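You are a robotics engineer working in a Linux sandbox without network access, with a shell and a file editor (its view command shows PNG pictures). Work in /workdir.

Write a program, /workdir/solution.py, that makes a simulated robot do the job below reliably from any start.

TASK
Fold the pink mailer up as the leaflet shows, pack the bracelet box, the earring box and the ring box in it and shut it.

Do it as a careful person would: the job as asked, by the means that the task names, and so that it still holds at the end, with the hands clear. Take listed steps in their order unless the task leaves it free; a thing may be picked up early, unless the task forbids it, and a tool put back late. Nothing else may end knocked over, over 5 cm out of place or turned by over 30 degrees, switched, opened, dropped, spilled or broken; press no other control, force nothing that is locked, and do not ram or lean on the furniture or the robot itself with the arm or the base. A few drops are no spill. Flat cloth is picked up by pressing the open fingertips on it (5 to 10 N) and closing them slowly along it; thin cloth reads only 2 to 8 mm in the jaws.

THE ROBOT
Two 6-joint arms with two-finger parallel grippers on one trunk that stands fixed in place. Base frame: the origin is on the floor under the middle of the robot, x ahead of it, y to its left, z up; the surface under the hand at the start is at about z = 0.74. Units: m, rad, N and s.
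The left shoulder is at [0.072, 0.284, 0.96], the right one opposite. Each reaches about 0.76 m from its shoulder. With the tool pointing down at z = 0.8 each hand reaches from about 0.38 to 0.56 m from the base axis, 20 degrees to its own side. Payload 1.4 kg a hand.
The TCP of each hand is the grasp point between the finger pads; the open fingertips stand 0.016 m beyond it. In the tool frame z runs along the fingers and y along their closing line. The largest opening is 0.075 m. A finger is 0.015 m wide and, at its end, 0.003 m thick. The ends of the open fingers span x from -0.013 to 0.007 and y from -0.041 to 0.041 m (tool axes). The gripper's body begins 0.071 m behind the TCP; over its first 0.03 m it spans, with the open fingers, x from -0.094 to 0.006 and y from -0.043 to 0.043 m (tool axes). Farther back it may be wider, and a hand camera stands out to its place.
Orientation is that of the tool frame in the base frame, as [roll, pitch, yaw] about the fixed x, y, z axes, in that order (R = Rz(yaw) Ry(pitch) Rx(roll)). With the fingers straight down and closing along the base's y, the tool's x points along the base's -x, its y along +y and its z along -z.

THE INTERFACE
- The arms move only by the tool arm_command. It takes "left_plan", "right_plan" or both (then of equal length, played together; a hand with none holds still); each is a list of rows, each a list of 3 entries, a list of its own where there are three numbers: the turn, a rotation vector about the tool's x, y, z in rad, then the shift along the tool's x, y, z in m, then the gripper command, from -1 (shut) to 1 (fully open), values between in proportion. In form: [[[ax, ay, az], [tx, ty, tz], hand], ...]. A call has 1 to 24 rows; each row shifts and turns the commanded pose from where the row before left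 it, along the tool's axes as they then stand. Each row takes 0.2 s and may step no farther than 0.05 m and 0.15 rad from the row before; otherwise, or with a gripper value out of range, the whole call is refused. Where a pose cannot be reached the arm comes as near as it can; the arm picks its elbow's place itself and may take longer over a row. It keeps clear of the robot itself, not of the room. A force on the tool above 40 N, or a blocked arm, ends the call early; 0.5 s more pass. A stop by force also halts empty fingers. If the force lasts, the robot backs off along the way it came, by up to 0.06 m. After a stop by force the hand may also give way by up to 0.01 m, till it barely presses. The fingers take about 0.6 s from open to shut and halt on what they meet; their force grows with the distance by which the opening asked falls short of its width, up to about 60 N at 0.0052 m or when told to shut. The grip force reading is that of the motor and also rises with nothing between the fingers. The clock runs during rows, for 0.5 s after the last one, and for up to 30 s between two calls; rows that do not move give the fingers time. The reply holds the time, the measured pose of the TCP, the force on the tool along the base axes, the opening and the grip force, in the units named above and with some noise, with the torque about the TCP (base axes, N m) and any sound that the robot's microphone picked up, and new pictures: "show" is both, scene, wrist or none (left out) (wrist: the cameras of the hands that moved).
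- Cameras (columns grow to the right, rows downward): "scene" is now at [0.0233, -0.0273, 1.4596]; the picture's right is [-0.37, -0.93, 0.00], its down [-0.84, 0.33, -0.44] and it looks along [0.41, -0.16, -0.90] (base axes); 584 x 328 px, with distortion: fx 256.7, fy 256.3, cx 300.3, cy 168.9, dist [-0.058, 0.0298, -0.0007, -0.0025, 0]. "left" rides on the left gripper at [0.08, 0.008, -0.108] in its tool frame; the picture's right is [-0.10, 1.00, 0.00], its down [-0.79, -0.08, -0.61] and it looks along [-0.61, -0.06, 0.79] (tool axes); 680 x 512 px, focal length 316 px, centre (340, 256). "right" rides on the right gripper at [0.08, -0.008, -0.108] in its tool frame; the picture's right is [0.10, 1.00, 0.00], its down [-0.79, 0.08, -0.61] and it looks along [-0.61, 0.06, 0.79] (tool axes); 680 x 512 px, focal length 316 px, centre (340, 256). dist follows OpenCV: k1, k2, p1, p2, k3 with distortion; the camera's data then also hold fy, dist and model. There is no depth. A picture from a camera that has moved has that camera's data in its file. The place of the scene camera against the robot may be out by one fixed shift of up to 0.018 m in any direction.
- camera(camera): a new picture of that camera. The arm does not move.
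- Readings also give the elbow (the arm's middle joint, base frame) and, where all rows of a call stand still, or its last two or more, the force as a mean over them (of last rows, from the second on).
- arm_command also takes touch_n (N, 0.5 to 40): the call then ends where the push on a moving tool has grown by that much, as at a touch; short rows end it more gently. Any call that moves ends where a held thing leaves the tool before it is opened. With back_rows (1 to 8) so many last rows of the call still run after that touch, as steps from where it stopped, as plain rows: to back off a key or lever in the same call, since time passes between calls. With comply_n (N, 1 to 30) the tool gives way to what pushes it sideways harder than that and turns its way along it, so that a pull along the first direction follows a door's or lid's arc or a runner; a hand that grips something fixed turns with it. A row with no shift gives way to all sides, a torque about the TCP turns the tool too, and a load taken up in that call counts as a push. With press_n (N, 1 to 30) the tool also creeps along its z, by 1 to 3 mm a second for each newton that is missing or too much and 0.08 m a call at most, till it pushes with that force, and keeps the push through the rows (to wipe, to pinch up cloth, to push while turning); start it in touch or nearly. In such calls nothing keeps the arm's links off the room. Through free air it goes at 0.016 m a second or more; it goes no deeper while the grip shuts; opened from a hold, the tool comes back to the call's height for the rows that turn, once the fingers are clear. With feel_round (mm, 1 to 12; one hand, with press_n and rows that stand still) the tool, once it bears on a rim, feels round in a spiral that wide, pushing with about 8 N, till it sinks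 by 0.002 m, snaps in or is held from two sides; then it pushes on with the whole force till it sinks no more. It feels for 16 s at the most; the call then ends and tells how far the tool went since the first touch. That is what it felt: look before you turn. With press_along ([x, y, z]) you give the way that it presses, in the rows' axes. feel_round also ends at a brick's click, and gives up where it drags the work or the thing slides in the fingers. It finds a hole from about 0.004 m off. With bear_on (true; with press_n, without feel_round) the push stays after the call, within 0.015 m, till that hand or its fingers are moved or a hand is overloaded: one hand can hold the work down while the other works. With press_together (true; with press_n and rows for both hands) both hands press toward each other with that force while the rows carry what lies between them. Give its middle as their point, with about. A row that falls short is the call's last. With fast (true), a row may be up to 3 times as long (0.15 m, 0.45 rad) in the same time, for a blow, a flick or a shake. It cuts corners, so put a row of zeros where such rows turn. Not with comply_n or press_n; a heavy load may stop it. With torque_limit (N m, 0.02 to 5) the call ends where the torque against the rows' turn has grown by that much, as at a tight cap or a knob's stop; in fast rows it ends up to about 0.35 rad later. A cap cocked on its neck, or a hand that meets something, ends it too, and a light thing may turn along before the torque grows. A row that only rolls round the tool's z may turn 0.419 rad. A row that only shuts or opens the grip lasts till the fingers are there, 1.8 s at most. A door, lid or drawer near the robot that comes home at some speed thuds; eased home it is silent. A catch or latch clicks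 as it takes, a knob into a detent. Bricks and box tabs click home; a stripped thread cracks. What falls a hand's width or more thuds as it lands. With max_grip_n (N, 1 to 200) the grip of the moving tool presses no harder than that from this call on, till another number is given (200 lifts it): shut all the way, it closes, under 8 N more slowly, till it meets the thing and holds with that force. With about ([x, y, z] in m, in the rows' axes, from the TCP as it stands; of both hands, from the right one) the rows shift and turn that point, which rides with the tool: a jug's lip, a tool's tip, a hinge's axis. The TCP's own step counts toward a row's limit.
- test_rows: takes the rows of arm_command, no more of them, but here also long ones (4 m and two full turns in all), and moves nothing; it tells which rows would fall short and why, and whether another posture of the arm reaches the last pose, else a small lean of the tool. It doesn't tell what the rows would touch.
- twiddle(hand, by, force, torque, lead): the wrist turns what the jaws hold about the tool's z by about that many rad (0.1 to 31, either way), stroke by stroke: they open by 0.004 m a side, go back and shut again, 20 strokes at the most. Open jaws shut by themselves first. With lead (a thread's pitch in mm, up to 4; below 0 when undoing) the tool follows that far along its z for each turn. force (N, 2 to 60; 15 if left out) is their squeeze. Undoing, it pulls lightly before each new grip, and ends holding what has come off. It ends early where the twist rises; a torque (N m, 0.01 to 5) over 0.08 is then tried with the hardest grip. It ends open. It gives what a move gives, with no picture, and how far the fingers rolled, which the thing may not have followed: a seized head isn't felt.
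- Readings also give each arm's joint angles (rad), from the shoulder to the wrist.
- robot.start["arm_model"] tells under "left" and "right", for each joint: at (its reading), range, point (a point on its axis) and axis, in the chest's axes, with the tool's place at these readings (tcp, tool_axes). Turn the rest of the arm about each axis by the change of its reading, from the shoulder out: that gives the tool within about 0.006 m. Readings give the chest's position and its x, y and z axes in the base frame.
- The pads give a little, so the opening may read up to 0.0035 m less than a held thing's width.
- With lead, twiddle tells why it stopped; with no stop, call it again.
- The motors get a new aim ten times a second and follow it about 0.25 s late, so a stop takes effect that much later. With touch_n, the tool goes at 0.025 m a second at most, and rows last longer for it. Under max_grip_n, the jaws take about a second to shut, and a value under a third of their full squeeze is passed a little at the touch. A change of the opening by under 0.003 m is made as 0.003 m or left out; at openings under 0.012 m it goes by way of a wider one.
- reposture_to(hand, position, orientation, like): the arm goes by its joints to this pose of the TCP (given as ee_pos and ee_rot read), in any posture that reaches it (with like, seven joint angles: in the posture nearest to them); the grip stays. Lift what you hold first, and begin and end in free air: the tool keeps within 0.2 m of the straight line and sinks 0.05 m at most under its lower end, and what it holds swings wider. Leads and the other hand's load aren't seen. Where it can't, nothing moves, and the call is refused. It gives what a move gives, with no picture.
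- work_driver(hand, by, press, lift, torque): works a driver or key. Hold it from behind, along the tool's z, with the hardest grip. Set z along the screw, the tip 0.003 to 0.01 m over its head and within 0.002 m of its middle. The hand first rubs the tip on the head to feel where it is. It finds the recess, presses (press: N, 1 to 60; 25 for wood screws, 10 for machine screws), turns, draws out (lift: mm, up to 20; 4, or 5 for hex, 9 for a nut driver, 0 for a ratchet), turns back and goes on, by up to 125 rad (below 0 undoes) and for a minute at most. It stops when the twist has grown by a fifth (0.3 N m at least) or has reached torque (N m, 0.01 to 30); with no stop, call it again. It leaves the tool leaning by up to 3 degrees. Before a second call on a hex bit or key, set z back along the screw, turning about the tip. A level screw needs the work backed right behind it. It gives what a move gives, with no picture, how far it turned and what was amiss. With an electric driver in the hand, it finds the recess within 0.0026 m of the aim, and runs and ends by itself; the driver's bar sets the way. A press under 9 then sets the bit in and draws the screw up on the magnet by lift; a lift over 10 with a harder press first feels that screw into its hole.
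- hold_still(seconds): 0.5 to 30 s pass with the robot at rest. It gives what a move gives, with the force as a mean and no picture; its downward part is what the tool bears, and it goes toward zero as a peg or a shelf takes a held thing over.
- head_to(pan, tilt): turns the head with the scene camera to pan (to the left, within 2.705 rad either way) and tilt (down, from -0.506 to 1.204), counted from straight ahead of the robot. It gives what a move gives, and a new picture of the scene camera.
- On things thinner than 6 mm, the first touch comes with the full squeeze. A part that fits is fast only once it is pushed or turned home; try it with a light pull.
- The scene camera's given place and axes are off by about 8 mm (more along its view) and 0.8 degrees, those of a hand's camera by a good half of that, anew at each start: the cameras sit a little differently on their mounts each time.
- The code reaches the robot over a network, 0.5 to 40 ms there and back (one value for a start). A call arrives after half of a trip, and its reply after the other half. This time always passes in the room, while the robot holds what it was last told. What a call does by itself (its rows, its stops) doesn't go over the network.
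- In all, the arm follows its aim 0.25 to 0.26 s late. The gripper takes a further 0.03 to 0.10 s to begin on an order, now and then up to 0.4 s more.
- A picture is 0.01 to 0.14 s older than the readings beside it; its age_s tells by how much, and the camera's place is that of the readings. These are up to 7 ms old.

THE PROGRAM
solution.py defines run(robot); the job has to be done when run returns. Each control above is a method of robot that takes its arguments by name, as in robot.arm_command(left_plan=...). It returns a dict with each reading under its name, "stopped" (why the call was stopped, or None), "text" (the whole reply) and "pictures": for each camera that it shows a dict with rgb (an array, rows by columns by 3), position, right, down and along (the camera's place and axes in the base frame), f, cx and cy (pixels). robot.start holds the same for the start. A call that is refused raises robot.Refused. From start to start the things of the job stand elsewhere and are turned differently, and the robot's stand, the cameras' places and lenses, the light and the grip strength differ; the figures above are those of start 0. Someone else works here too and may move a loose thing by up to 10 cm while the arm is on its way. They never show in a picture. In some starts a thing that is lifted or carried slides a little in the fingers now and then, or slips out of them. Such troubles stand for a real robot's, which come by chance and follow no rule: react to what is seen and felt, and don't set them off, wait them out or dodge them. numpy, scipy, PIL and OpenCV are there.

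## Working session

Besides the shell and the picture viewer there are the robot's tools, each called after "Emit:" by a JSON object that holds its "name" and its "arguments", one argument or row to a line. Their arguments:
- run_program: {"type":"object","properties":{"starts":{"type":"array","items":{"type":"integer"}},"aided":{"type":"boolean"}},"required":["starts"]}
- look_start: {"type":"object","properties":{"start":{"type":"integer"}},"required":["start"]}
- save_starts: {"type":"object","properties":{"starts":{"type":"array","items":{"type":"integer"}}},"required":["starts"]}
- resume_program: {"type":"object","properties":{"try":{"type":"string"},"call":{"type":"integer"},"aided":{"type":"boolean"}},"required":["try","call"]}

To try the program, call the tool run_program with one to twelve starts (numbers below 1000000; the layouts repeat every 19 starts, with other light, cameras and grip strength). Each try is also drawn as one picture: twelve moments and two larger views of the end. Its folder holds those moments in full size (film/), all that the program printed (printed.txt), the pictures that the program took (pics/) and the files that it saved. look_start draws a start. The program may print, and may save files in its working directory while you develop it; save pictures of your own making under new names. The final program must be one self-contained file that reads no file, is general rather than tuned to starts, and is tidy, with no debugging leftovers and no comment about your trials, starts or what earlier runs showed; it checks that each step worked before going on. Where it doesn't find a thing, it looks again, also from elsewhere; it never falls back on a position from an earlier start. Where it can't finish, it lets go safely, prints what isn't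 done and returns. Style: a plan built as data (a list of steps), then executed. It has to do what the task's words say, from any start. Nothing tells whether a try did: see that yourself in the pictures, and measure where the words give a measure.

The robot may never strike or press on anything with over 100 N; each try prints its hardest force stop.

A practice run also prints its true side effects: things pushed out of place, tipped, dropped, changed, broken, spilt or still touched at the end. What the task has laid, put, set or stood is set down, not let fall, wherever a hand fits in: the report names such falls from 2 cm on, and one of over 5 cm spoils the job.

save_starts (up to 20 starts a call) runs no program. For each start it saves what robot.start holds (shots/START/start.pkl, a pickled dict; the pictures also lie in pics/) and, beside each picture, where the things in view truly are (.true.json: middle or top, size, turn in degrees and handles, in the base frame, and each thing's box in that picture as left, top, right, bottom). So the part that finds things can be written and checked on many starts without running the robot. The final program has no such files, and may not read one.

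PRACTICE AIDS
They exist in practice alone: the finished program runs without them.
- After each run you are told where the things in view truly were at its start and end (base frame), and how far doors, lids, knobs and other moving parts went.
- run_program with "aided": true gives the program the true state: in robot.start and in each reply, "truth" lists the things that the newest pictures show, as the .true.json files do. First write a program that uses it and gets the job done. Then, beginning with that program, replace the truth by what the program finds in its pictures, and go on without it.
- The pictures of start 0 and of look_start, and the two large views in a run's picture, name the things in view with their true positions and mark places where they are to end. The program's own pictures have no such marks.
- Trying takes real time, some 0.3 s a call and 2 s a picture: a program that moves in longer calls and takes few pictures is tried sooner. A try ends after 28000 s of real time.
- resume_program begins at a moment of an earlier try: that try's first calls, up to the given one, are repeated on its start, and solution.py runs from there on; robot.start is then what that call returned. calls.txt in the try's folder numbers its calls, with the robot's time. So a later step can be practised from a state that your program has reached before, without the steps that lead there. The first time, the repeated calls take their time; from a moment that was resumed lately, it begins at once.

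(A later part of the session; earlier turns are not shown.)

Emit:
{"name": "run_program", "arguments": {
  "starts": [43,48,52,50,38,28,35,56,41,40,34,49],
  "aided": true
}}

```text
start 43: the program ran to its end; ended at 960 s after 334 calls; force stops 0; side effects: none; picture: runs/073_start43/film.png
truly, at the start (base frame, m): pink mailer middle [0.308, -0.196, 0.741], turned -74.0 degrees; bracelet box middle [0.381, -0.471, 0.749], turned 53.0 degrees; pink mailer inside top [0.312, -0.195, 0.743], turned -74.0 degrees; earring box middle [0.257, -0.435, 0.749], turned -73.0 degrees; ring box middle [0.346, 0.205, 0.75], turned -99.0 degrees; pink mailer left wall top middle [0.266, -0.044, 0.741], turned to 0.0 degrees (shut 90.0, open 0.0); pink mailer left outer wall middle [0.275, -0.076, 0.741], turned to -0.0 degrees (shut 90.0, open 0.0); pink mailer left inner wall middle [0.257, -0.012, 0.741], turned to 0.0 degrees (shut 90.0, open 0.0); pink mailer left front ear middle [0.195, -0.108, 0.741], turned to -0.0 degrees (shut 90.0, open 0.0); pink mailer left back ear middle [0.36, -0.062, 0.741], turned to 0.0 degrees (shut 90.0, open 0.0); pink mailer front wall middle [0.225, -0.219, 0.741], turned to 0.0 degrees (shut 90.0, open 0.0); pink mailer back wall middle [0.392, -0.172, 0.741], turned to -0.0 degrees (shut 90.0, open 0.0); pink mailer left lid wing middle [0.447, -0.048, 0.741], turned to 0.0 degrees (shut 90.0, open 0.0); pink mailer right front ear middle [0.257, -0.329, 0.741], turned to -0.0 degrees (shut 90.0, open 0.0); pink mailer right outer wall middle [0.342, -0.315, 0.741], turned to -0.0 degrees (shut 90.0, open 0.0); pink mailer right wall top middle [0.351, -0.348, 0.741], turned to 0.0 degrees (shut 90.0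, open 0.0)
truly, at the end (base frame, m): pink mailer right wall top middle [0.348, -0.111, 0.803], turned to 76.2 degrees (shut 90.0, open 0.0); pink mailer left wall top middle [0.355, 0.07, 0.803], turned to 88.2 degrees (shut 90.0, open 0.0); pink mailer right outer wall middle [0.348, -0.114, 0.772], turned to 89.7 degrees (shut 90.0, open 0.0); pink mailer right inner wall middle [0.348, -0.107, 0.774], turned to 102.9 degrees (shut 90.0, open 0.0); pink mailer right lid wing middle [0.349, -0.103, 0.778], turned to 89.2 degrees (shut 90.0, open 0.0); pink mailer left outer wall middle [0.355, 0.073, 0.772], turned to 89.5 degrees (shut 90.0, open 0.0); pink mailer left lid wing middle [0.356, 0.062, 0.778], turned to 89.0 degrees (shut 90.0, open 0.0); pink mailer left inner wall middle [0.355, 0.066, 0.773], turned to 91.1 degrees (shut 90.0, open 0.0); pink mailer lid middle [0.352, -0.021, 0.8], turned to 91.5 degrees (shut 90.0, open 0.0); pink mailer tuck flap middle [0.298, -0.018, 0.771], turned to 88.1 degrees (shut 90.0, open 0.0); pink mailer front wall middle [0.295, -0.018, 0.772], turned to 89.3 degrees (shut 90.0, open 0.0); pink mailer back wall middle [0.407, -0.023, 0.772], turned to 90.9 degrees (shut 90.0, open 0.0); mailer leaflet middle [0.746, -0.188, 0.873], turned -78.0 degrees
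truly, parts that move: pink mailer left wall top turns from 90 (shut) to 0 (open) degrees: 0 at the start, -0.5 to 89.6 on the way, 88.2 at the end; pink mailer left outer wall turns from 90 (shut) to 0 (open) degrees: -0 at the start, -0.2 to 90.5 on the way, 89.5 at the end; pink mailer left inner wall turns from 90 (shut) to 0 (open) degrees: 0 at the start, 0 to 136.2 on the way, 91.1 at the end; pink mailer left front ear turns from 90 (shut) to 0 (open) degrees: -0 at the start, -7.1 to 143.3 on the way, 89.5 at the end; pink mailer left back ear turns from 90 (shut) to 0 (open) degrees: 0 at the start, -3.2 to 146.5 on the way, 89.5 at the end; pink mailer front wall turns from 90 (shut) to 0 (open) degrees: 0 at the start, 0 to 138.3 on the way, 89.3 at the end; pink mailer back wall turns from 90 (shut) to 0 (open) degrees: -0 at the start, -0.4 to 136.2 on the way, 90.9 at the end; pink mailer left lid wing turns from 90 (shut) to 0 (open) degrees: 0 at the start, -1.5 to 112.6 on the way, 89 at the end
Trying to pack the bracelet box: the bracelet box is not where it was
done

start 48: the program ran to its end; ended at 942 s after 340 calls; force stops 1, the hardest at 40 N; side effects: none; picture: runs/073_start48/film.png
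truly, at the start (base frame, m): pink mailer middle [0.395, -0.13, 0.741], turned -68.0 degrees; bracelet box middle [0.472, -0.428, 0.749], turned -79.0 degrees; pink mailer inside top [0.399, -0.129, 0.743], turned -68.0 degrees; earring box middle [0.329, -0.388, 0.749], turned -93.0 degrees; ring box middle [0.381, 0.245, 0.75], turned -109.0 degrees; pink mailer left front ear middle [0.273, -0.055, 0.741], turned to -0.0 degrees (shut 90.0, open 0.0); pink mailer left wall top middle [0.336, 0.016, 0.741], turned to 0.0 degrees (shut 90.0, open 0.0); pink mailer left outer wall middle [0.349, -0.015, 0.741], turned to -0.0 degrees (shut 90.0, open 0.0); pink mailer left inner wall middle [0.324, 0.047, 0.741], turned to 0.0 degrees (shut 90.0, open 0.0); pink mailer right front ear middle [0.358, -0.269, 0.741], turned to -0.0 degrees (shut 90.0, open 0.0); pink mailer front wall middle [0.314, -0.162, 0.741], turned to 0.0 degrees (shut 90.0, open 0.0); pink mailer left back ear middle [0.432, 0.008, 0.741], turned to 0.0 degrees (shut 90.0, open 0.0); pink mailer right inner wall middle [0.466, -0.308, 0.741], turned to 0.0 degrees (shut 90.0, open 0.0); pink mailer right wall top middle [0.454, -0.277, 0.741], turned to 0.0 degrees (shut 90.0, open 0.0); pink mailer right outer wall middle [0.441, -0.245, 0.741], turned to -0.0 degrees (shut 90.0, open 0.0); pink mailer back wall middle [0.476, -0.098, 0.741], turned to -0.0 degrees (shut 90.0, open 0.0)
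truly, at the end (base frame, m): pink mailer right wall top middle [0.373, -0.112, 0.803], turned to 77.9 degrees (shut 90.0, open 0.0); pink mailer left wall top middle [0.378, 0.069, 0.803], turned to 88.4 degrees (shut 90.0, open 0.0); pink mailer right outer wall middle [0.373, -0.115, 0.772], turned to 89.7 degrees (shut 90.0, open 0.0); pink mailer left outer wall middle [0.379, 0.072, 0.772], turned to 89.5 degrees (shut 90.0, open 0.0); pink mailer right inner wall middle [0.373, -0.108, 0.774], turned to 101.2 degrees (shut 90.0, open 0.0); pink mailer right lid wing middle [0.374, -0.103, 0.778], turned to 91.4 degrees (shut 90.0, open 0.0); pink mailer left lid wing middle [0.379, 0.061, 0.778], turned to 89.0 degrees (shut 90.0, open 0.0); pink mailer left inner wall middle [0.378, 0.065, 0.773], turned to 91.0 degrees (shut 90.0, open 0.0); pink mailer lid middle [0.376, -0.022, 0.8], turned to 91.5 degrees (shut 90.0, open 0.0); pink mailer tuck flap middle [0.322, -0.02, 0.771], turned to 88.1 degrees (shut 90.0, open 0.0); pink mailer front wall middle [0.319, -0.02, 0.772], turned to 89.4 degrees (shut 90.0, open 0.0); pink mailer back wall middle [0.432, -0.023, 0.772], turned to 90.9 degrees (shut 90.0, open 0.0); polishing cloth middle [0.618, -0.575, 0.758], its own corners [[0.526, -0.52, 0.751], [0.524, -0.588, 0.747], [0.695, -0.609, 0.741], [0.71, -0.509, 0.742]], 27% lying open
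truly, parts that move: pink mailer left front ear turns from 90 (shut) to 0 (open) degrees: -0 at the start, -3.1 to 143.8 on the way, 89.5 at the end; pink mailer left wall top turns from 90 (shut) to 0 (open) degrees: 0 at the start, -0.3 to 88.9 on the way, 88.4 at the end; pink mailer left outer wall turns from 90 (shut) to 0 (open) degrees: -0 at the start, -0.2 to 90.5 on the way, 89.5 at the end; pink mailer left inner wall turns from 90 (shut) to 0 (open) degrees: 0 at the start, 0 to 110 on the way, 91 at the end; pink mailer right front ear turns from 90 (shut) to 0 (open) degrees: -0 at the start, -3.1 to 143.5 on the way, 89.5 at the end; pink mailer front wall turns from 90 (shut) to 0 (open) degrees: 0 at the start, 0 to 136.2 on the way, 89.4 at the end; pink mailer left back ear turns from 90 (shut) to 0 (open) degrees: 0 at the start, -2.9 to 142.3 on the way, 89.5 at the end; pink mailer right inner wall turns from 90 (shut) to 0 (open) degrees: 0 at the start, 0 to 124 on the way, 101.2 at the end
Trying to crease the front wall: stopped in row 19 (left hand): the force on the tool passed its limit at 40 N (the readings are from after the stop); the commanded pose is now the measured one
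done

start 52: the program ran to its end; ended at 851 s after 309 calls; force stops 9, the hardest at 40 N; side effects: none; picture: runs/073_start52/film.png
truly, at the start (base frame, m): pink mailer middle [0.262, -0.155, 0.741], turned -84.0 degrees; bracelet box middle [0.371, -0.434, 0.749], turned -117.0 degrees; pink mailer inside top [0.266, -0.154, 0.743], turned -84.0 degrees; earring box middle [0.283, -0.439, 0.749], turned -79.0 degrees; ring box middle [0.369, 0.206, 0.75], turned -74.0 degrees; pink mailer left outer wall middle [0.249, -0.032, 0.741], turned to -0.0 degrees (shut 90.0, open 0.0); pink mailer left wall top middle [0.246, 0.002, 0.741], turned to 0.0 degrees (shut 90.0, open 0.0); pink mailer left inner wall middle [0.242, 0.035, 0.741], turned to 0.0 degrees (shut 90.0, open 0.0); pink mailer left back ear middle [0.335, -0.032, 0.741], turned to 0.0 degrees (shut 90.0, open 0.0); pink mailer left front ear middle [0.165, -0.049, 0.741], turned to -0.0 degrees (shut 90.0, open 0.0); pink mailer right wall top middle [0.278, -0.312, 0.741], turned to 0.0 degrees (shut 90.0, open 0.0); pink mailer right outer wall middle [0.275, -0.278, 0.741], turned to -0.0 degrees (shut 90.0, open 0.0); pink mailer right inner wall middle [0.282, -0.345, 0.741], turned to 0.0 degrees (shut 90.0, open 0.0); pink mailer right front ear middle [0.189, -0.278, 0.741], turned to -0.0 degrees (shut 90.0, open 0.0); pink mailer back wall middle [0.349, -0.146, 0.741], turned to -0.0 degrees (shut 90.0, open 0.0); pink mailer left lid wing middle [0.423, -0.033, 0.741], turned to 0.0 degrees (shut 90.0, open 0.0)
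truly, at the end (base frame, m): pink mailer middle [0.347, -0.074, 0.741], turned -90.0 degrees; bracelet box middle [0.371, -0.434, 0.749], turned -117.0 degrees; pink mailer inside top [0.351, -0.074, 0.743], turned -90.0 degrees; earring box middle [0.283, -0.439, 0.749], turned -79.0 degrees; ring box middle [0.315, 0.289, 0.75], turned -1.0 degrees; pink mailer right wall top middle [0.347, -0.205, 0.793], turned to 37.4 degrees (shut 90.0, open 0.0); pink mailer right inner wall middle [0.347, -0.177, 0.807], turned to 70.1 degrees (shut 90.0, open 0.0); pink mailer right lid wing middle [0.436, -0.177, 0.854], turned to 17.3 degrees (shut 90.0, open 0.0); pink mailer left inner wall middle [0.348, 0.116, 0.751], turned to 18.6 degrees (shut 90.0, open 0.0); pink mailer right outer wall middle [0.347, -0.186, 0.766], turned to 51.9 degrees (shut 90.0, open 0.0); pink mailer left lid wing middle [0.443, 0.03, 0.851], turned to -1.1 degrees (shut 90.0, open 0.0); pink mailer right front ear middle [0.31, -0.166, 0.774], turned to 84.4 degrees (shut 90.0, open 0.0); pink mailer left wall top middle [0.348, 0.084, 0.742], turned to 0.5 degrees (shut 90.0, open 0.0); pink mailer right back ear middle [0.386, -0.164, 0.776], turned to 90.3 degrees (shut 90.0, open 0.0); pink mailer left front ear middle [0.311, 0.019, 0.774], turned to 84.3 degrees (shut 90.0, open 0.0); pink mailer left outer wall middle [0.348, 0.05, 0.742], turned to 0.0 degrees (shut 90.0, open 0.0)
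truly, parts that move: pink mailer left outer wall turns from 90 (shut) to 0 (open) degrees: -0 at the start, -0.2 to 4.9 on the way, 0 at the end; pink mailer left wall top turns from 90 (shut) to 0 (open) degrees: 0 at the start, -0.1 to 8.6 on the way, 0.5 at the end; pink mailer left inner wall turns from 90 (shut) to 0 (open) degrees: 0 at the start, -0.1 to 45.2 on the way, 18.6 at the end; pink mailer left back ear turns from 90 (shut) to 0 (open) degrees: 0 at the start, -1.9 to 144.4 on the way, 85.1 at the end; pink mailer left front ear turns from 90 (shut) to 0 (open) degrees: -0 at the start, -1.8 to 143.1 on the way, 84.3 at the end; pink mailer right wall top turns from 90 (shut) to 0 (open) degrees: 0 at the start, -1.2 to 69.5 on the way, 37.4 at the end; pink mailer right outer wall turns from 90 (shut) to 0 (open) degrees: -0 at the start, -0.2 to 90.5 on the way, 51.9 at the end; pink mailer right inner wall turns from 90 (shut) to 0 (open) degrees: 0 at the start, 0 to 132.6 on the way, 70.1 at the end
Trying to roll the right side wall over and latch it: stopped in row 2 (right hand): the force on the tool passed its limit at 40 N (the readings are from after the stop); the commanded pose is now the measured one
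While letting go: a hand fell short of its way
Trying to slide the mailer into place: stopped in row 17 (right hand): the force on the tool passed its limit at 40 N (the readings are from after the stop); the commanded pose is now the measured one
Trying to slide the mailer into place: stopped in row 17 (right hand): the force on the tool passed its limit at 40 N (the readings are from after the stop); the commanded pose is now the measured one
Trying to slide the mailer into place: stopped in row 17 (right hand): the force on the tool passed its limit at 40 N (the readings are from after the stop); the commanded pose is now the measured one
Trying to slide the mailer into place: stopped in row 17 (right hand): the force on the tool passed its limit at 40 N (the readings are from after the stop); the commanded pose is now the measured one
Trying to slide the mailer into place: stopped in row 17 (right hand): the force on the tool passed its limit at 40 N (the readings are from after the stop); the commanded pose is now the measured one
Trying to slide the mailer into place: stopped in row 17 (right hand): the force on the tool passed its limit at 40 N (the readings are from after the stop); the commanded pose is now the measured one
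Trying to slide the mailer into place: stopped in row 17 (right hand): the force on the tool passed its limit at 40 N (the readings are from after the stop); the commanded pose is now the measured one
Trying to slide the mailer into place: stopped in row 17 (right hand): the force on the tool passed its limit at 40 N (the readings are from after the stop); the commanded pose is now the measured one
STOPPED could not slide the mailer into place

start 50: the program ran to its end; ended at 990 s after 358 calls; force stops 0; side effects: none; picture: runs/073_start50/film.png
truly, at the start (base frame, m): pink mailer middle [0.42, -0.023, 0.741], turned -75.0 degrees; bracelet box middle [0.478, -0.339, 0.749], turned -152.0 degrees; pink mailer inside top [0.424, -0.022, 0.743], turned -75.0 degrees; earring box middle [0.365, -0.321, 0.749], turned -114.0 degrees; ring box middle [0.447, 0.278, 0.75], turned -86.0 degrees; pink mailer right front ear middle [0.368, -0.157, 0.741], turned to -0.0 degrees (shut 90.0, open 0.0); pink mailer right outer wall middle [0.453, -0.143, 0.741], turned to -0.0 degrees (shut 90.0, open 0.0); pink mailer right wall top middle [0.462, -0.176, 0.741], turned to 0.0 degrees (shut 90.0, open 0.0); pink mailer right inner wall middle [0.47, -0.208, 0.741], turned to 0.0 degrees (shut 90.0, open 0.0); pink mailer front wall middle [0.337, -0.046, 0.741], turned to 0.0 degrees (shut 90.0, open 0.0); pink mailer right back ear middle [0.533, -0.112, 0.741], turned to 0.0 degrees (shut 90.0, open 0.0); pink mailer back wall middle [0.504, -0.001, 0.741], turned to -0.0 degrees (shut 90.0, open 0.0); pink mailer left front ear middle [0.308, 0.065, 0.741], turned to -0.0 degrees (shut 90.0, open 0.0); pink mailer left outer wall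 middle [0.388, 0.096, 0.741], turned to -0.0 degrees (shut 90.0, open 0.0); pink mailer right lid wing middle [0.615, -0.079, 0.741], turned to 0.0 degrees (shut 90.0, open 0.0); pink mailer left inner wall middle [0.37, 0.161, 0.741], turned to 0.0 degrees (shut 90.0, open 0.0)
truly, at the end (base frame, m): pink mailer right wall top middle [0.37, -0.112, 0.803], turned to 88.1 degrees (shut 90.0, open 0.0); pink mailer left wall top middle [0.367, 0.068, 0.803], turned to 87.5 degrees (shut 90.0, open 0.0); pink mailer right outer wall middle [0.37, -0.116, 0.772], turned to 89.5 degrees (shut 90.0, open 0.0); pink mailer left outer wall middle [0.367, 0.072, 0.772], turned to 89.5 degrees (shut 90.0, open 0.0); pink mailer right inner wall middle [0.37, -0.108, 0.773], turned to 91.3 degrees (shut 90.0, open 0.0); pink mailer right lid wing middle [0.371, -0.104, 0.778], turned to 91.1 degrees (shut 90.0, open 0.0); pink mailer left lid wing middle [0.368, 0.06, 0.778], turned to 89.0 degrees (shut 90.0, open 0.0); pink mailer left inner wall middle [0.367, 0.064, 0.773], turned to 91.8 degrees (shut 90.0, open 0.0); pink mailer lid middle [0.369, -0.022, 0.8], turned to 91.3 degrees (shut 90.0, open 0.0); pink mailer front wall middle [0.312, -0.023, 0.772], turned to 89.3 degrees (shut 90.0, open 0.0); pink mailer tuck flap middle [0.315, -0.023, 0.771], turned to 88.2 degrees (shut 90.0, open 0.0); pink mailer back wall middle [0.425, -0.021, 0.772], turned to 91.1 degrees (shut 90.0, open 0.0)
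truly, parts that move: pink mailer right front ear turns from 90 (shut) to 0 (open) degrees: -0 at the start, -4.5 to 143.9 on the way, 89.5 at the end; pink mailer right outer wall turns from 90 (shut) to 0 (open) degrees: -0 at the start, -0.2 to 90.8 on the way, 89.5 at the end; pink mailer right wall top turns from 90 (shut) to 0 (open) degrees: 0 at the start, -1.1 to 91.5 on the way, 88.1 at the end; pink mailer right inner wall turns from 90 (shut) to 0 (open) degrees: 0 at the start, 0 to 133.5 on the way, 91.3 at the end; pink mailer front wall turns from 90 (shut) to 0 (open) degrees: 0 at the start, 0 to 137 on the way, 89.3 at the end; pink mailer right back ear turns from 90 (shut) to 0 (open) degrees: 0 at the start, -0.5 to 140.7 on the way, 89.5 at the end; pink mailer back wall turns from 90 (shut) to 0 (open) degrees: -0 at the start, -0.2 to 134.5 on the way, 91.1 at the end; pink mailer left front ear turns from 90 (shut) to 0 (open) degrees: -0 at the start, -4.5 to 144.2 on the way, 89.5 at the end
done

start 38: the program ran to its end; ended at 1507 s after 584 calls; force stops 9, the hardest at 56 N; side effects: none; picture: runs/073_start38/film.png
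truly, at the start (base frame, m): pink mailer middle [0.29, -0.159, 0.741], turned -109.0 degrees; bracelet box middle [0.378, -0.45, 0.749], turned 19.0 degrees; pink mailer inside top [0.294, -0.16, 0.743], turned -109.0 degrees; earring box middle [0.254, -0.432, 0.749], turned -87.0 degrees; ring box middle [0.336, 0.18, 0.75], turned -69.0 degrees; pink mailer left front ear middle [0.248, -0.022, 0.741], turned to -0.0 degrees (shut 90.0, open 0.0); pink mailer left wall top middle [0.343, -0.01, 0.741], turned to 0.0 degrees (shut 90.0, open 0.0); pink mailer left outer wall middle [0.331, -0.042, 0.741], turned to -0.0 degrees (shut 90.0, open 0.0); pink mailer left inner wall middle [0.354, 0.021, 0.741], turned to 0.0 degrees (shut 90.0, open 0.0); pink mailer right wall top middle [0.238, -0.308, 0.741], turned to 0.0 degrees (shut 90.0, open 0.0); pink mailer right outer wall middle [0.25, -0.276, 0.741], turned to -0.0 degrees (shut 90.0, open 0.0); pink mailer right inner wall middle [0.227, -0.34, 0.741], turned to 0.0 degrees (shut 90.0, open 0.0); pink mailer right back ear middle [0.333, -0.296, 0.741], turned to 0.0 degrees (shut 90.0, open 0.0); pink mailer front wall middle [0.209, -0.131, 0.741], turned to 0.0 degrees (shut 90.0, open 0.0); pink mailer left back ear middle [0.409, -0.079, 0.741], turned to 0.0 degrees (shut 90.0, open 0.0); pink mailer right front ear middle [0.172, -0.239, 0.741], turned to -0.0 degrees (shut 90.0, open 0.0)
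truly, at the end (base frame, m): pink mailer middle [0.431, 0.055, 0.741], turned -81.0 degrees; bracelet box middle [0.378, -0.45, 0.749], turned 19.0 degrees; pink mailer inside top [0.435, 0.056, 0.743], turned -81.0 degrees; earring box middle [0.254, -0.432, 0.749], turned -87.0 degrees; ring box middle [0.261, 0.243, 0.75], turned -44.0 degrees; pink mailer left lid wing middle [0.514, 0.174, 0.848], turned to -1.4 degrees (shut 90.0, open 0.0); pink mailer left front ear middle [0.381, 0.141, 0.774], turned to 84.6 degrees (shut 90.0, open 0.0); pink mailer left inner wall middle [0.402, 0.243, 0.751], turned to 17.6 degrees (shut 90.0, open 0.0); pink mailer left back ear middle [0.456, 0.153, 0.776], turned to 84.3 degrees (shut 90.0, open 0.0); pink mailer left wall top middle [0.407, 0.211, 0.742], turned to 0.2 degrees (shut 90.0, open 0.0); pink mailer left outer wall middle [0.412, 0.178, 0.742], turned to 0.1 degrees (shut 90.0, open 0.0); pink mailer right wall top middle [0.451, -0.076, 0.792], turned to 43.7 degrees (shut 90.0, open 0.0); pink mailer right inner wall middle [0.446, -0.047, 0.803], turned to 70.2 degrees (shut 90.0, open 0.0); pink mailer lid middle [0.529, 0.07, 0.848], turned to -15.8 degrees (shut 90.0, open 0.0); pink mailer front wall middle [0.371, 0.046, 0.771], turned to 81.6 degrees (shut 90.0, open 0.0); pink mailer right front ear middle [0.409, -0.041, 0.774], turned to 85.4 degrees (shut 90.0, open 0.0)
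truly, parts that move: pink mailer left front ear turns from 90 (shut) to 0 (open) degrees: -0 at the start, -5.7 to 144 on the way, 84.6 at the end; pink mailer left wall top turns from 90 (shut) to 0 (open) degrees: 0 at the start, -1.2 to 6.9 on the way, 0.2 at the end; pink mailer left outer wall turns from 90 (shut) to 0 (open) degrees: -0 at the start, -0.2 to 4.2 on the way, 0.1 at the end; pink mailer left inner wall turns from 90 (shut) to 0 (open) degrees: 0 at the start, 0 to 45 on the way, 17.6 at the end; pink mailer right wall top turns from 90 (shut) to 0 (open) degrees: 0 at the start, -1 to 83.1 on the way, 43.7 at the end; pink mailer right outer wall turns from 90 (shut) to 0 (open) degrees: -0 at the start, -0.2 to 91.1 on the way, 49.8 at the end; pink mailer right inner wall turns from 90 (shut) to 0 (open) degrees: 0 at the start, -0.1 to 132.9 on the way, 70.2 at the end; pink mailer right back ear turns from 90 (shut) to 0 (open) degrees: 0 at the start, -1.8 to 152.8 on the way, 88.2 at the end
Trying to roll the right side wall over and latch it: stopped in row 1 (right hand): the force on the tool passed its limit at 40 N (the readings are from after the stop); the commanded pose is now the measured one
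Trying to slide the mailer into place: stopped in row 16 (right hand): the force on the tool passed its limit at 55 N (the readings are from after the stop); the commanded pose is now the measured one
Trying to slide the mailer into place: stopped in row 17 (right hand): the force on the tool passed its limit at 40 N (the readings are from after the stop); the commanded pose is now the measured one
Trying to roll the right side wall over and latch it: the right wall is not between the fingers
Trying to slide the mailer into place: stopped in row 17 (right hand): the force on the tool passed its limit at 40 N (the readings are from after the stop); the commanded pose is now the measured one
Trying to slide the mailer into place: stopped in row 17 (right hand): the force on the tool passed its limit at 46 N (the readings are from after the stop); the commanded pose is now the measured one
Trying to slide the mailer into place: stopped in row 17 (right hand): the force on the tool passed its limit at 40 N (the readings are from after the stop); the commanded pose is now the measured one
Trying to slide the mailer into place: stopped in row 16 (right hand): the force on the tool passed its limit at 40 N (the readings are from after the stop); the commanded pose is now the measured one
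Trying to slide the mailer into place: stopped in row 16 (right hand): the force on the tool passed its limit at 46 N (the readings are from after the stop); the commanded pose is now the measured one
Trying to slide the mailer into place: stopped in row 17 (right hand): the force on the tool passed its limit at 56 N (the readings are from after the stop); the commanded pose is now the measured one
Trying to roll the right side wall over and latch it: the right wall is not between the fingers
Trying to roll the right side wall over and latch it: the right wall is not between the fingers
Trying to roll the right side wall over and latch it: the right wall is not between the fingers
Trying to roll the right side wall over and latch it: the right wall is not between the fingers
Trying to roll the right side wall over and latch it: the right wall is not between the fingers
STOPPED could not slide the mailer into place

start 28: the program ran to its end; ended at 1062 s after 387 calls; force stops 2, the hardest at 40 N; side effects: none; picture: runs/073_start28/film.png
truly, at the start (base frame, m): pink mailer middle [0.367, 0.022, 0.741], turned -59.0 degrees; bracelet box middle [0.43, -0.265, 0.749], turned -113.0 degrees; pink mailer inside top [0.37, 0.024, 0.743], turned -59.0 degrees; earring box middle [0.299, -0.292, 0.749], turned -76.0 degrees; ring box middle [0.409, 0.324, 0.75], turned -74.0 degrees; pink mailer left outer wall middle [0.304, 0.129, 0.741], turned to -0.0 degrees (shut 90.0, open 0.0); pink mailer left wall top middle [0.286, 0.158, 0.741], turned to 0.0 degrees (shut 90.0, open 0.0); pink mailer left front ear middle [0.235, 0.077, 0.741], turned to -0.0 degrees (shut 90.0, open 0.0); pink mailer left back ear middle [0.382, 0.165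, 0.741], turned to 0.0 degrees (shut 90.0, open 0.0); pink mailer left inner wall middle [0.269, 0.186, 0.741], turned to 0.0 degrees (shut 90.0, open 0.0); pink mailer front wall middle [0.293, -0.022, 0.741], turned to 0.0 degrees (shut 90.0, open 0.0); pink mailer back wall middle [0.442, 0.067, 0.741], turned to -0.0 degrees (shut 90.0, open 0.0); pink mailer right front ear middle [0.352, -0.12, 0.741], turned to -0.0 degrees (shut 90.0, open 0.0); pink mailer left lid wing middle [0.462, 0.2, 0.741], turned to 0.0 degrees (shut 90.0, open 0.0); pink mailer right outer wall middle [0.43, -0.085, 0.741], turned to -0.0 degrees (shut 90.0, open 0.0); pink mailer lid middle [0.515, 0.11, 0.741], turned to -0.0 degrees (shut 90.0, open 0.0)
truly, at the end (base frame, m): pink mailer right wall top middle [0.367, -0.112, 0.803], turned to 78.6 degrees (shut 90.0, open 0.0); pink mailer left wall top middle [0.361, 0.068, 0.803], turned to 78.5 degrees (shut 90.0, open 0.0); pink mailer right outer wall middle [0.367, -0.115, 0.772], turned to 89.7 degrees (shut 90.0, open 0.0); pink mailer right inner wall middle [0.367, -0.108, 0.774], turned to 100.6 degrees (shut 90.0, open 0.0); pink mailer right lid wing middle [0.367, -0.103, 0.778], turned to 91.2 degrees (shut 90.0, open 0.0); pink mailer left outer wall middle [0.361, 0.072, 0.772], turned to 89.7 degrees (shut 90.0, open 0.0); pink mailer left inner wall middle [0.362, 0.065, 0.774], turned to 100.7 degrees (shut 90.0, open 0.0); pink mailer left lid wing middle [0.363, 0.061, 0.778], turned to 89.0 degrees (shut 90.0, open 0.0); pink mailer lid middle [0.365, -0.022, 0.8], turned to 91.5 degrees (shut 90.0, open 0.0); pink mailer front wall middle [0.307, -0.023, 0.772], turned to 89.3 degrees (shut 90.0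, open 0.0); pink mailer tuck flap middle [0.31, -0.023, 0.771], turned to 88.1 degrees (shut 90.0, open 0.0); pink mailer back wall middle [0.42, -0.02, 0.772], turned to 90.9 degrees (shut 90.0, open 0.0); polishing cloth middle [0.618, -0.475, 0.758], its own corners [[0.526, -0.42, 0.751], [0.524, -0.488, 0.747], [0.695, -0.509, 0.741], [0.71, -0.409, 0.742]], 27% lying open
truly, parts that move: pink mailer left outer wall turns from 90 (shut) to 0 (open) degrees: -0 at the start, -0.2 to 90.5 on the way, 89.7 at the end; pink mailer left wall top turns from 90 (shut) to 0 (open) degrees: 0 at the start, -1.3 to 80.6 on the way, 78.5 at the end; pink mailer left front ear turns from 90 (shut) to 0 (open) degrees: -0 at the start, -8.2 to 143.7 on the way, 89.5 at the end; pink mailer left back ear turns from 90 (shut) to 0 (open) degrees: 0 at the start, -2.2 to 142.6 on the way, 89.5 at the end; pink mailer left inner wall turns from 90 (shut) to 0 (open) degrees: 0 at the start, 0 to 128.8 on the way, 100.7 at the end; pink mailer front wall turns from 90 (shut) to 0 (open) degrees: 0 at the start, 0 to 138.8 on the way, 89.3 at the end; pink mailer back wall turns from 90 (shut) to 0 (open) degrees: -0 at the start, -0.2 to 135.6 on the way, 90.9 at the end; pink mailer right front ear turns from 90 (shut) to 0 (open) degrees: -0 at the start, -8.2 to 143.6 on the way, 89.5 at the end
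Trying to slide the mailer into place: stopped in row 2 (right hand): the force on the tool passed its limit at 40 N (the readings are from after the stop); the commanded pose is now the measured one
Trying to slide the mailer into place: stopped in row 8 (right hand): the force on the tool passed its limit at 40 N (the readings are from after the stop); the commanded pose is now the measured one
done

start 35: the program ran to its end; ended at 297 s after 119 calls; force stops 0; side effects: none; picture: runs/073_start35/film.png
truly, at the start (base frame, m): pink mailer middle [0.258, -0.134, 0.741], turned -76.0 degrees; bracelet box middle [0.372, -0.459, 0.749], turned -59.0 degrees; pink mailer inside top [0.262, -0.133, 0.743], turned -76.0 degrees; earring box middle [0.288, -0.442, 0.749], turned -82.0 degrees; ring box middle [0.331, 0.2, 0.75], turned -93.0 degrees; pink mailer left back ear middle [0.314, -0.002, 0.741], turned to 0.0 degrees (shut 90.0, open 0.0); pink mailer left outer wall middle [0.229, -0.014, 0.741], turned to -0.0 degrees (shut 90.0, open 0.0); pink mailer left wall top middle [0.221, 0.019, 0.741], turned to 0.0 degrees (shut 90.0, open 0.0); pink mailer left inner wall middle [0.213, 0.051, 0.741], turned to 0.0 degrees (shut 90.0, open 0.0); pink mailer left lid wing middle [0.401, 0.009, 0.741], turned to 0.0 degrees (shut 90.0, open 0.0); pink mailer back wall middle [0.343, -0.113, 0.741], turned to -0.0 degrees (shut 90.0, open 0.0); pink mailer right inner wall middle [0.304, -0.32, 0.741], turned to 0.0 degrees (shut 90.0, open 0.0); pink mailer right wall top middle [0.296, -0.288, 0.741], turned to 0.0 degrees (shut 90.0, open 0.0); pink mailer lid middle [0.426, -0.093, 0.741], turned to -0.0 degrees (shut 90.0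, open 0.0); pink mailer right outer wall middle [0.288, -0.255, 0.741], turned to -0.0 degrees (shut 90.0, open 0.0); pink mailer front wall middle [0.174, -0.155, 0.741], turned to 0.0 degrees (shut 90.0, open 0.0)
truly, at the end (base frame, m): pink mailer middle [0.32, -0.036, 0.741], turned -101.0 degrees; pink mailer inside top [0.324, -0.037, 0.743], turned -101.0 degrees; earring box middle [0.288, -0.442, 0.749], turned -82.0 degrees; ring box middle [0.291, 0.277, 0.75], turned 0.0 degrees; pink mailer right inner wall middle [0.284, -0.222, 0.752], turned to 18.7 degrees (shut 90.0, open 0.0); pink mailer right wall top middle [0.29, -0.191, 0.742], turned to 1.0 degrees (shut 90.0, open 0.0); pink mailer right outer wall middle [0.297, -0.158, 0.742], turned to 0.1 degrees (shut 90.0, open 0.0); pink mailer right back ear middle [0.38, -0.164, 0.753], turned to 0.1 degrees (shut 90.0, open 0.0); pink mailer right front ear middle [0.216, -0.133, 0.751], turned to 0.0 degrees (shut 90.0, open 0.0); pink mailer right lid wing middle [0.459, -0.167, 0.794], turned to 22.0 degrees (shut 90.0, open 0.0); pink mailer left inner wall middle [0.355, 0.151, 0.749], turned to 15.0 degrees (shut 90.0, open 0.0); pink mailer left wall top middle [0.349, 0.119, 0.742], turned to -0.9 degrees (shut 90.0, open 0.0); pink mailer left front ear middle [0.258, 0.093, 0.751], turned to 0.1 degrees (shut 90.0, open 0.0); pink mailer left outer wall middle [0.343, 0.086, 0.742], turned to 0.4 degrees (shut 90.0, open 0.0); pink mailer back wall middle [0.403, -0.052, 0.753], turned to 22.4 degrees (shut 90.0, open 0.0); pink mailer left back ear middle [0.423, 0.061, 0.753], turned to 0.2 degrees (shut 90.0, open 0.0)
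truly, parts that move: pink mailer left back ear turns from 90 (shut) to 0 (open) degrees: 0 at the start, 0 to 0.2 on the way, 0.2 at the end; pink mailer left outer wall turns from 90 (shut) to 0 (open) degrees: -0 at the start, -0.1 to 2.3 on the way, 0.4 at the end; pink mailer left wall top turns from 90 (shut) to 0 (open) degrees: 0 at the start, -1 to 2 on the way, -0.9 at the end; pink mailer left inner wall turns from 90 (shut) to 0 (open) degrees: 0 at the start, 0 to 45.6 on the way, 15 at the end; pink mailer left lid wing turns from 90 (shut) to 0 (open) degrees: 0 at the start, 0 to 0.6 on the way, 0.6 at the end; pink mailer back wall turns from 90 (shut) to 0 (open) degrees: -0 at the start, -0.1 to 24 on the way, 22.4 at the end; pink mailer right inner wall turns from 90 (shut) to 0 (open) degrees: 0 at the start, 0 to 44.8 on the way, 18.7 at the end; pink mailer right wall top turns from 90 (shut) to 0 (open) degrees: 0 at the start, -0.9 to 6.4 on the way, 1 at the end
Trying to raise the back wall: a hand fell short of its way
STOPPED a hand fell short of its way
While letting go: a hand fell short of its way
While letting go: a hand fell short of its way

start 56: the program ran to its end; ended at 961 s after 336 calls; force stops 0; side effects: none; picture: runs/073_start56/film.png
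truly, at the start (base frame, m): pink mailer middle [0.38, -0.184, 0.741], turned -123.0 degrees; bracelet box middle [0.513, -0.459, 0.749], turned -175.0 degrees; pink mailer inside top [0.384, -0.186, 0.743], turned -123.0 degrees; earring box middle [0.368, -0.421, 0.749], turned -77.0 degrees; ring box middle [0.467, 0.189, 0.75], turned -67.0 degrees; pink mailer left front ear middle [0.37, -0.041, 0.741], turned to -0.0 degrees (shut 90.0, open 0.0); pink mailer front wall middle [0.307, -0.137, 0.741], turned to 0.0 degrees (shut 90.0, open 0.0); pink mailer left outer wall middle [0.447, -0.079, 0.741], turned to -0.0 degrees (shut 90.0, open 0.0); pink mailer left wall top middle [0.465, -0.051, 0.741], turned to 0.0 degrees (shut 90.0, open 0.0); pink mailer left inner wall middle [0.483, -0.022, 0.741], turned to 0.0 degrees (shut 90.0, open 0.0); pink mailer right front ear middle [0.246, -0.235, 0.741], turned to -0.0 degrees (shut 90.0, open 0.0); pink mailer right inner wall middle [0.278, -0.345, 0.741], turned to 0.0 degrees (shut 90.0, open 0.0); pink mailer left back ear middle [0.514, -0.133, 0.741], turned to 0.0 degrees (shut 90.0, open 0.0); pink mailer right wall top middle [0.296, -0.317, 0.741], turned to 0.0 degrees (shut 90.0, open 0.0); pink mailer back wall middle [0.454, -0.231, 0.741], turned to -0.0 degrees (shut 90.0, open 0.0); pink mailer right outer wall middle [0.314, -0.288, 0.741], turned to -0.0 degrees (shut 90.0, open 0.0)
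truly, at the end (base frame, m): pink mailer right wall top middle [0.366, -0.117, 0.803], turned to 89.2 degrees (shut 90.0, open 0.0); pink mailer left wall top middle [0.365, 0.063, 0.803], turned to 88.3 degrees (shut 90.0, open 0.0); pink mailer right outer wall middle [0.366, -0.12, 0.772], turned to 89.5 degrees (shut 90.0, open 0.0); pink mailer right lid wing middle [0.367, -0.109, 0.778], turned to 90.3 degrees (shut 90.0, open 0.0); pink mailer right inner wall middle [0.366, -0.113, 0.773], turned to 90.2 degrees (shut 90.0, open 0.0); pink mailer left outer wall middle [0.365, 0.067, 0.772], turned to 89.5 degrees (shut 90.0, open 0.0); pink mailer left lid wing middle [0.366, 0.056, 0.778], turned to 89.0 degrees (shut 90.0, open 0.0); pink mailer left inner wall middle [0.365, 0.06, 0.773], turned to 91.0 degrees (shut 90.0, open 0.0); pink mailer lid middle [0.366, -0.027, 0.8], turned to 91.5 degrees (shut 90.0, open 0.0); pink mailer front wall middle [0.308, -0.027, 0.772], turned to 89.3 degrees (shut 90.0, open 0.0); pink mailer tuck flap middle [0.312, -0.027, 0.771], turned to 88.1 degrees (shut 90.0, open 0.0); pink mailer back wall middle [0.421, -0.027, 0.772], turned to 90.9 degrees (shut 90.0, open 0.0)
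truly, parts that move: pink mailer left front ear turns from 90 (shut) to 0 (open) degrees: -0 at the start, -8.5 to 143.5 on the way, 89.5 at the end; pink mailer front wall turns from 90 (shut) to 0 (open) degrees: 0 at the start, 0 to 139 on the way, 89.3 at the end; pink mailer left outer wall turns from 90 (shut) to 0 (open) degrees: -0 at the start, -0.2 to 90.4 on the way, 89.5 at the end; pink mailer left wall top turns from 90 (shut) to 0 (open) degrees: 0 at the start, -0.6 to 91.2 on the way, 88.3 at the end; pink mailer left inner wall turns from 90 (shut) to 0 (open) degrees: 0 at the start, 0 to 110.8 on the way, 91 at the end; pink mailer right front ear turns from 90 (shut) to 0 (open) degrees: -0 at the start, -8.5 to 144 on the way, 89.5 at the end; pink mailer right inner wall turns from 90 (shut) to 0 (open) degrees: 0 at the start, 0 to 133.2 on the way, 90.2 at the end; pink mailer left back ear turns from 90 (shut) to 0 (open) degrees: 0 at the start, -1.7 to 144.7 on the way, 89.5 at the end
done

start 41: the program ran to its end; ended at 1129 s after 406 calls; force stops 0; side effects: none; picture: runs/073_start41/film.png
truly, at the start (base frame, m): pink mailer middle [0.363, -0.055, 0.741], turned -67.0 degrees; bracelet box middle [0.516, -0.304, 0.749], turned 65.0 degrees; pink mailer inside top [0.366, -0.053, 0.743], turned -67.0 degrees; earring box middle [0.393, -0.338, 0.749], turned -114.0 degrees; ring box middle [0.468, 0.261, 0.75], turned -91.0 degrees; pink mailer right front ear middle [0.329, -0.194, 0.741], turned to -0.0 degrees (shut 90.0, open 0.0); pink mailer right outer wall middle [0.412, -0.169, 0.741], turned to -0.0 degrees (shut 90.0, open 0.0); pink mailer right wall top middle [0.425, -0.2, 0.741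], turned to 0.0 degrees (shut 90.0, open 0.0); pink mailer right inner wall middle [0.438, -0.231, 0.741], turned to 0.0 degrees (shut 90.0, open 0.0); pink mailer front wall middle [0.283, -0.089, 0.741], turned to 0.0 degrees (shut 90.0, open 0.0); pink mailer right back ear middle [0.487, -0.127, 0.741], turned to 0.0 degrees (shut 90.0, open 0.0); pink mailer back wall middle [0.443, -0.021, 0.741], turned to -0.0 degrees (shut 90.0, open 0.0); pink mailer left front ear middle [0.239, 0.017, 0.741], turned to -0.0 degrees (shut 90.0, open 0.0); pink mailer right lid wing middle [0.563, -0.083, 0.741], turned to 0.0 degrees (shut 90.0, open 0.0); pink mailer left outer wall middle [0.314, 0.059, 0.741], turned to -0.0 degrees (shut 90.0, open 0.0); pink mailer lid middle [0.521, 0.013, 0.741], turned to -0.0 degrees (shut 90.0, open 0.0)
truly, at the end (base frame, m): pink mailer right wall top middle [0.348, -0.107, 0.803], turned to 82.8 degrees (shut 90.0, open 0.0); pink mailer left wall top middle [0.341, 0.073, 0.803], turned to 86.3 degrees (shut 90.0, open 0.0); pink mailer right outer wall middle [0.348, -0.11, 0.772], turned to 89.6 degrees (shut 90.0, open 0.0); pink mailer left outer wall middle [0.341, 0.076, 0.772], turned to 89.6 degrees (shut 90.0, open 0.0); pink mailer right inner wall middle [0.347, -0.103, 0.773], turned to 96.4 degrees (shut 90.0, open 0.0); pink mailer right lid wing middle [0.348, -0.099, 0.778], turned to 90.6 degrees (shut 90.0, open 0.0); pink mailer left lid wing middle [0.342, 0.065, 0.778], turned to 89.0 degrees (shut 90.0, open 0.0); pink mailer left inner wall middle [0.341, 0.069, 0.773], turned to 93.0 degrees (shut 90.0, open 0.0); pink mailer lid middle [0.345, -0.017, 0.8], turned to 91.5 degrees (shut 90.0,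 open 0.0); pink mailer front wall middle [0.287, -0.019, 0.772], turned to 89.4 degrees (shut 90.0, open 0.0); pink mailer tuck flap middle [0.291, -0.019, 0.771], turned to 88.1 degrees (shut 90.0, open 0.0); pink mailer back wall middle [0.4, -0.015, 0.772], turned to 90.9 degrees (shut 90.0, open 0.0)
truly, parts that move: pink mailer right front ear turns from 90 (shut) to 0 (open) degrees: -0 at the start, -3.6 to 143.8 on the way, 89.5 at the end; pink mailer right outer wall turns from 90 (shut) to 0 (open) degrees: -0 at the start, -0.2 to 90.5 on the way, 89.6 at the end; pink mailer right wall top turns from 90 (shut) to 0 (open) degrees: 0 at the start, -1 to 83.9 on the way, 82.8 at the end; pink mailer right inner wall turns from 90 (shut) to 0 (open) degrees: 0 at the start, -0.2 to 132.5 on the way, 96.4 at the end; pink mailer front wall turns from 90 (shut) to 0 (open) degrees: 0 at the start, 0 to 136.5 on the way, 89.4 at the end; pink mailer right back ear turns from 90 (shut) to 0 (open) degrees: 0 at the start, -1.7 to 140.2 on the way, 89.5 at the end; pink mailer back wall turns from 90 (shut) to 0 (open) degrees: -0 at the start, -0.3 to 135.3 on the way, 90.9 at the end; pink mailer left front ear turns from 90 (shut) to 0 (open) degrees: -0 at the start, -3.6 to 143.6 on the way, 89.5 at the end
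Trying to lift an edge to pull by: a hand fell short of its way
Trying to lift an edge to pull by: a hand fell short of its way
done

start 40: the program ran to its end; ended at 1007 s after 369 calls; force stops 0; side effects: none; picture: runs/073_start40/film.png
truly, at the start (base frame, m): pink mailer middle [0.464, 0.028, 0.741], turned -63.0 degrees; bracelet box middle [0.521, -0.294, 0.749], turned 113.0 degrees; pink mailer inside top [0.467, 0.03, 0.743], turned -63.0 degrees; earring box middle [0.384, -0.232, 0.749], turned -103.0 degrees; ring box middle [0.468, 0.364, 0.75], turned -105.0 degrees; pink mailer left front ear middle [0.335, 0.091, 0.741], turned to -0.0 degrees (shut 90.0, open 0.0); pink mailer left wall top middle [0.392, 0.169, 0.741], turned to 0.0 degrees (shut 90.0, open 0.0); pink mailer left inner wall middle [0.376, 0.198, 0.741], turned to 0.0 degrees (shut 90.0, open 0.0); pink mailer left outer wall middle [0.407, 0.139, 0.741], turned to -0.0 degrees (shut 90.0, open 0.0); pink mailer front wall middle [0.386, -0.011, 0.741], turned to 0.0 degrees (shut 90.0, open 0.0); pink mailer left back ear middle [0.487, 0.169, 0.741], turned to 0.0 degrees (shut 90.0, open 0.0); pink mailer back wall middle [0.541, 0.068, 0.741], turned to -0.0 degrees (shut 90.0, open 0.0); pink mailer left lid wing middle [0.57, 0.2, 0.741], turned to 0.0 degrees (shut 90.0, open 0.0); pink mailer right front ear middle [0.44, -0.113, 0.741], turned to -0.0 degrees (shut 90.0, open 0.0); pink mailer right outer wall middle [0.52, -0.082, 0.741], turned to -0.0 degrees (shut 90.0, open 0.0); pink mailer lid middle [0.617, 0.107, 0.741], turned to -0.0 degrees (shut 90.0, open 0.0)
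truly, at the end (base frame, m): pink mailer right wall top middle [0.365, -0.114, 0.803], turned to 82.8 degrees (shut 90.0, open 0.0); pink mailer left wall top middle [0.358, 0.066, 0.803], turned to 89.3 degrees (shut 90.0, open 0.0); pink mailer right outer wall middle [0.366, -0.117, 0.772], turned to 89.6 degrees (shut 90.0, open 0.0); pink mailer right inner wall middle [0.365, -0.11, 0.773], turned to 96.5 degrees (shut 90.0, open 0.0); pink mailer right lid wing middle [0.366, -0.106, 0.778], turned to 90.2 degrees (shut 90.0, open 0.0); pink mailer left outer wall middle [0.358, 0.07, 0.772], turned to 89.5 degrees (shut 90.0, open 0.0); pink mailer left lid wing middle [0.359, 0.059, 0.778], turned to 89.0 degrees (shut 90.0, open 0.0); pink mailer left inner wall middle [0.358, 0.063, 0.773], turned to 90.0 degrees (shut 90.0, open 0.0); pink mailer lid middle [0.362, -0.024, 0.8], turned to 91.5 degrees (shut 90.0, open 0.0); pink mailer front wall middle [0.305, -0.026, 0.772], turned to 89.3 degrees (shut 90.0, open 0.0); pink mailer tuck flap middle [0.308, -0.026, 0.771], turned to 88.1 degrees (shut 90.0, open 0.0); pink mailer back wall middle [0.418, -0.022, 0.772], turned to 90.9 degrees (shut 90.0, open 0.0); polishing cloth middle [0.668, -0.475, 0.758], its own corners [[0.576, -0.42, 0.751], [0.574, -0.488, 0.747], [0.745, -0.509, 0.741], [0.76, -0.409, 0.742]], 27% lying open
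truly, parts that move: pink mailer left front ear turns from 90 (shut) to 0 (open) degrees: -0 at the start, -6.6 to 143.7 on the way, 89.5 at the end; pink mailer left wall top turns from 90 (shut) to 0 (open) degrees: 0 at the start, -1.1 to 98 on the way, 89.3 at the end; pink mailer left inner wall turns from 90 (shut) to 0 (open) degrees: 0 at the start, -0.1 to 109.8 on the way, 90 at the end; pink mailer left outer wall turns from 90 (shut) to 0 (open) degrees: -0 at the start, -0.2 to 90.5 on the way, 89.5 at the end; pink mailer front wall turns from 90 (shut) to 0 (open) degrees: 0 at the start, 0 to 138.1 on the way, 89.3 at the end; pink mailer left back ear turns from 90 (shut) to 0 (open) degrees: 0 at the start, -1.8 to 142.5 on the way, 89.5 at the end; pink mailer back wall turns from 90 (shut) to 0 (open) degrees: -0 at the start, -0.2 to 135.3 on the way, 90.9 at the end; pink mailer left lid wing turns from 90 (shut) to 0 (open) degrees: 0 at the start, -1.4 to 108.9 on the way, 89 at the end
done

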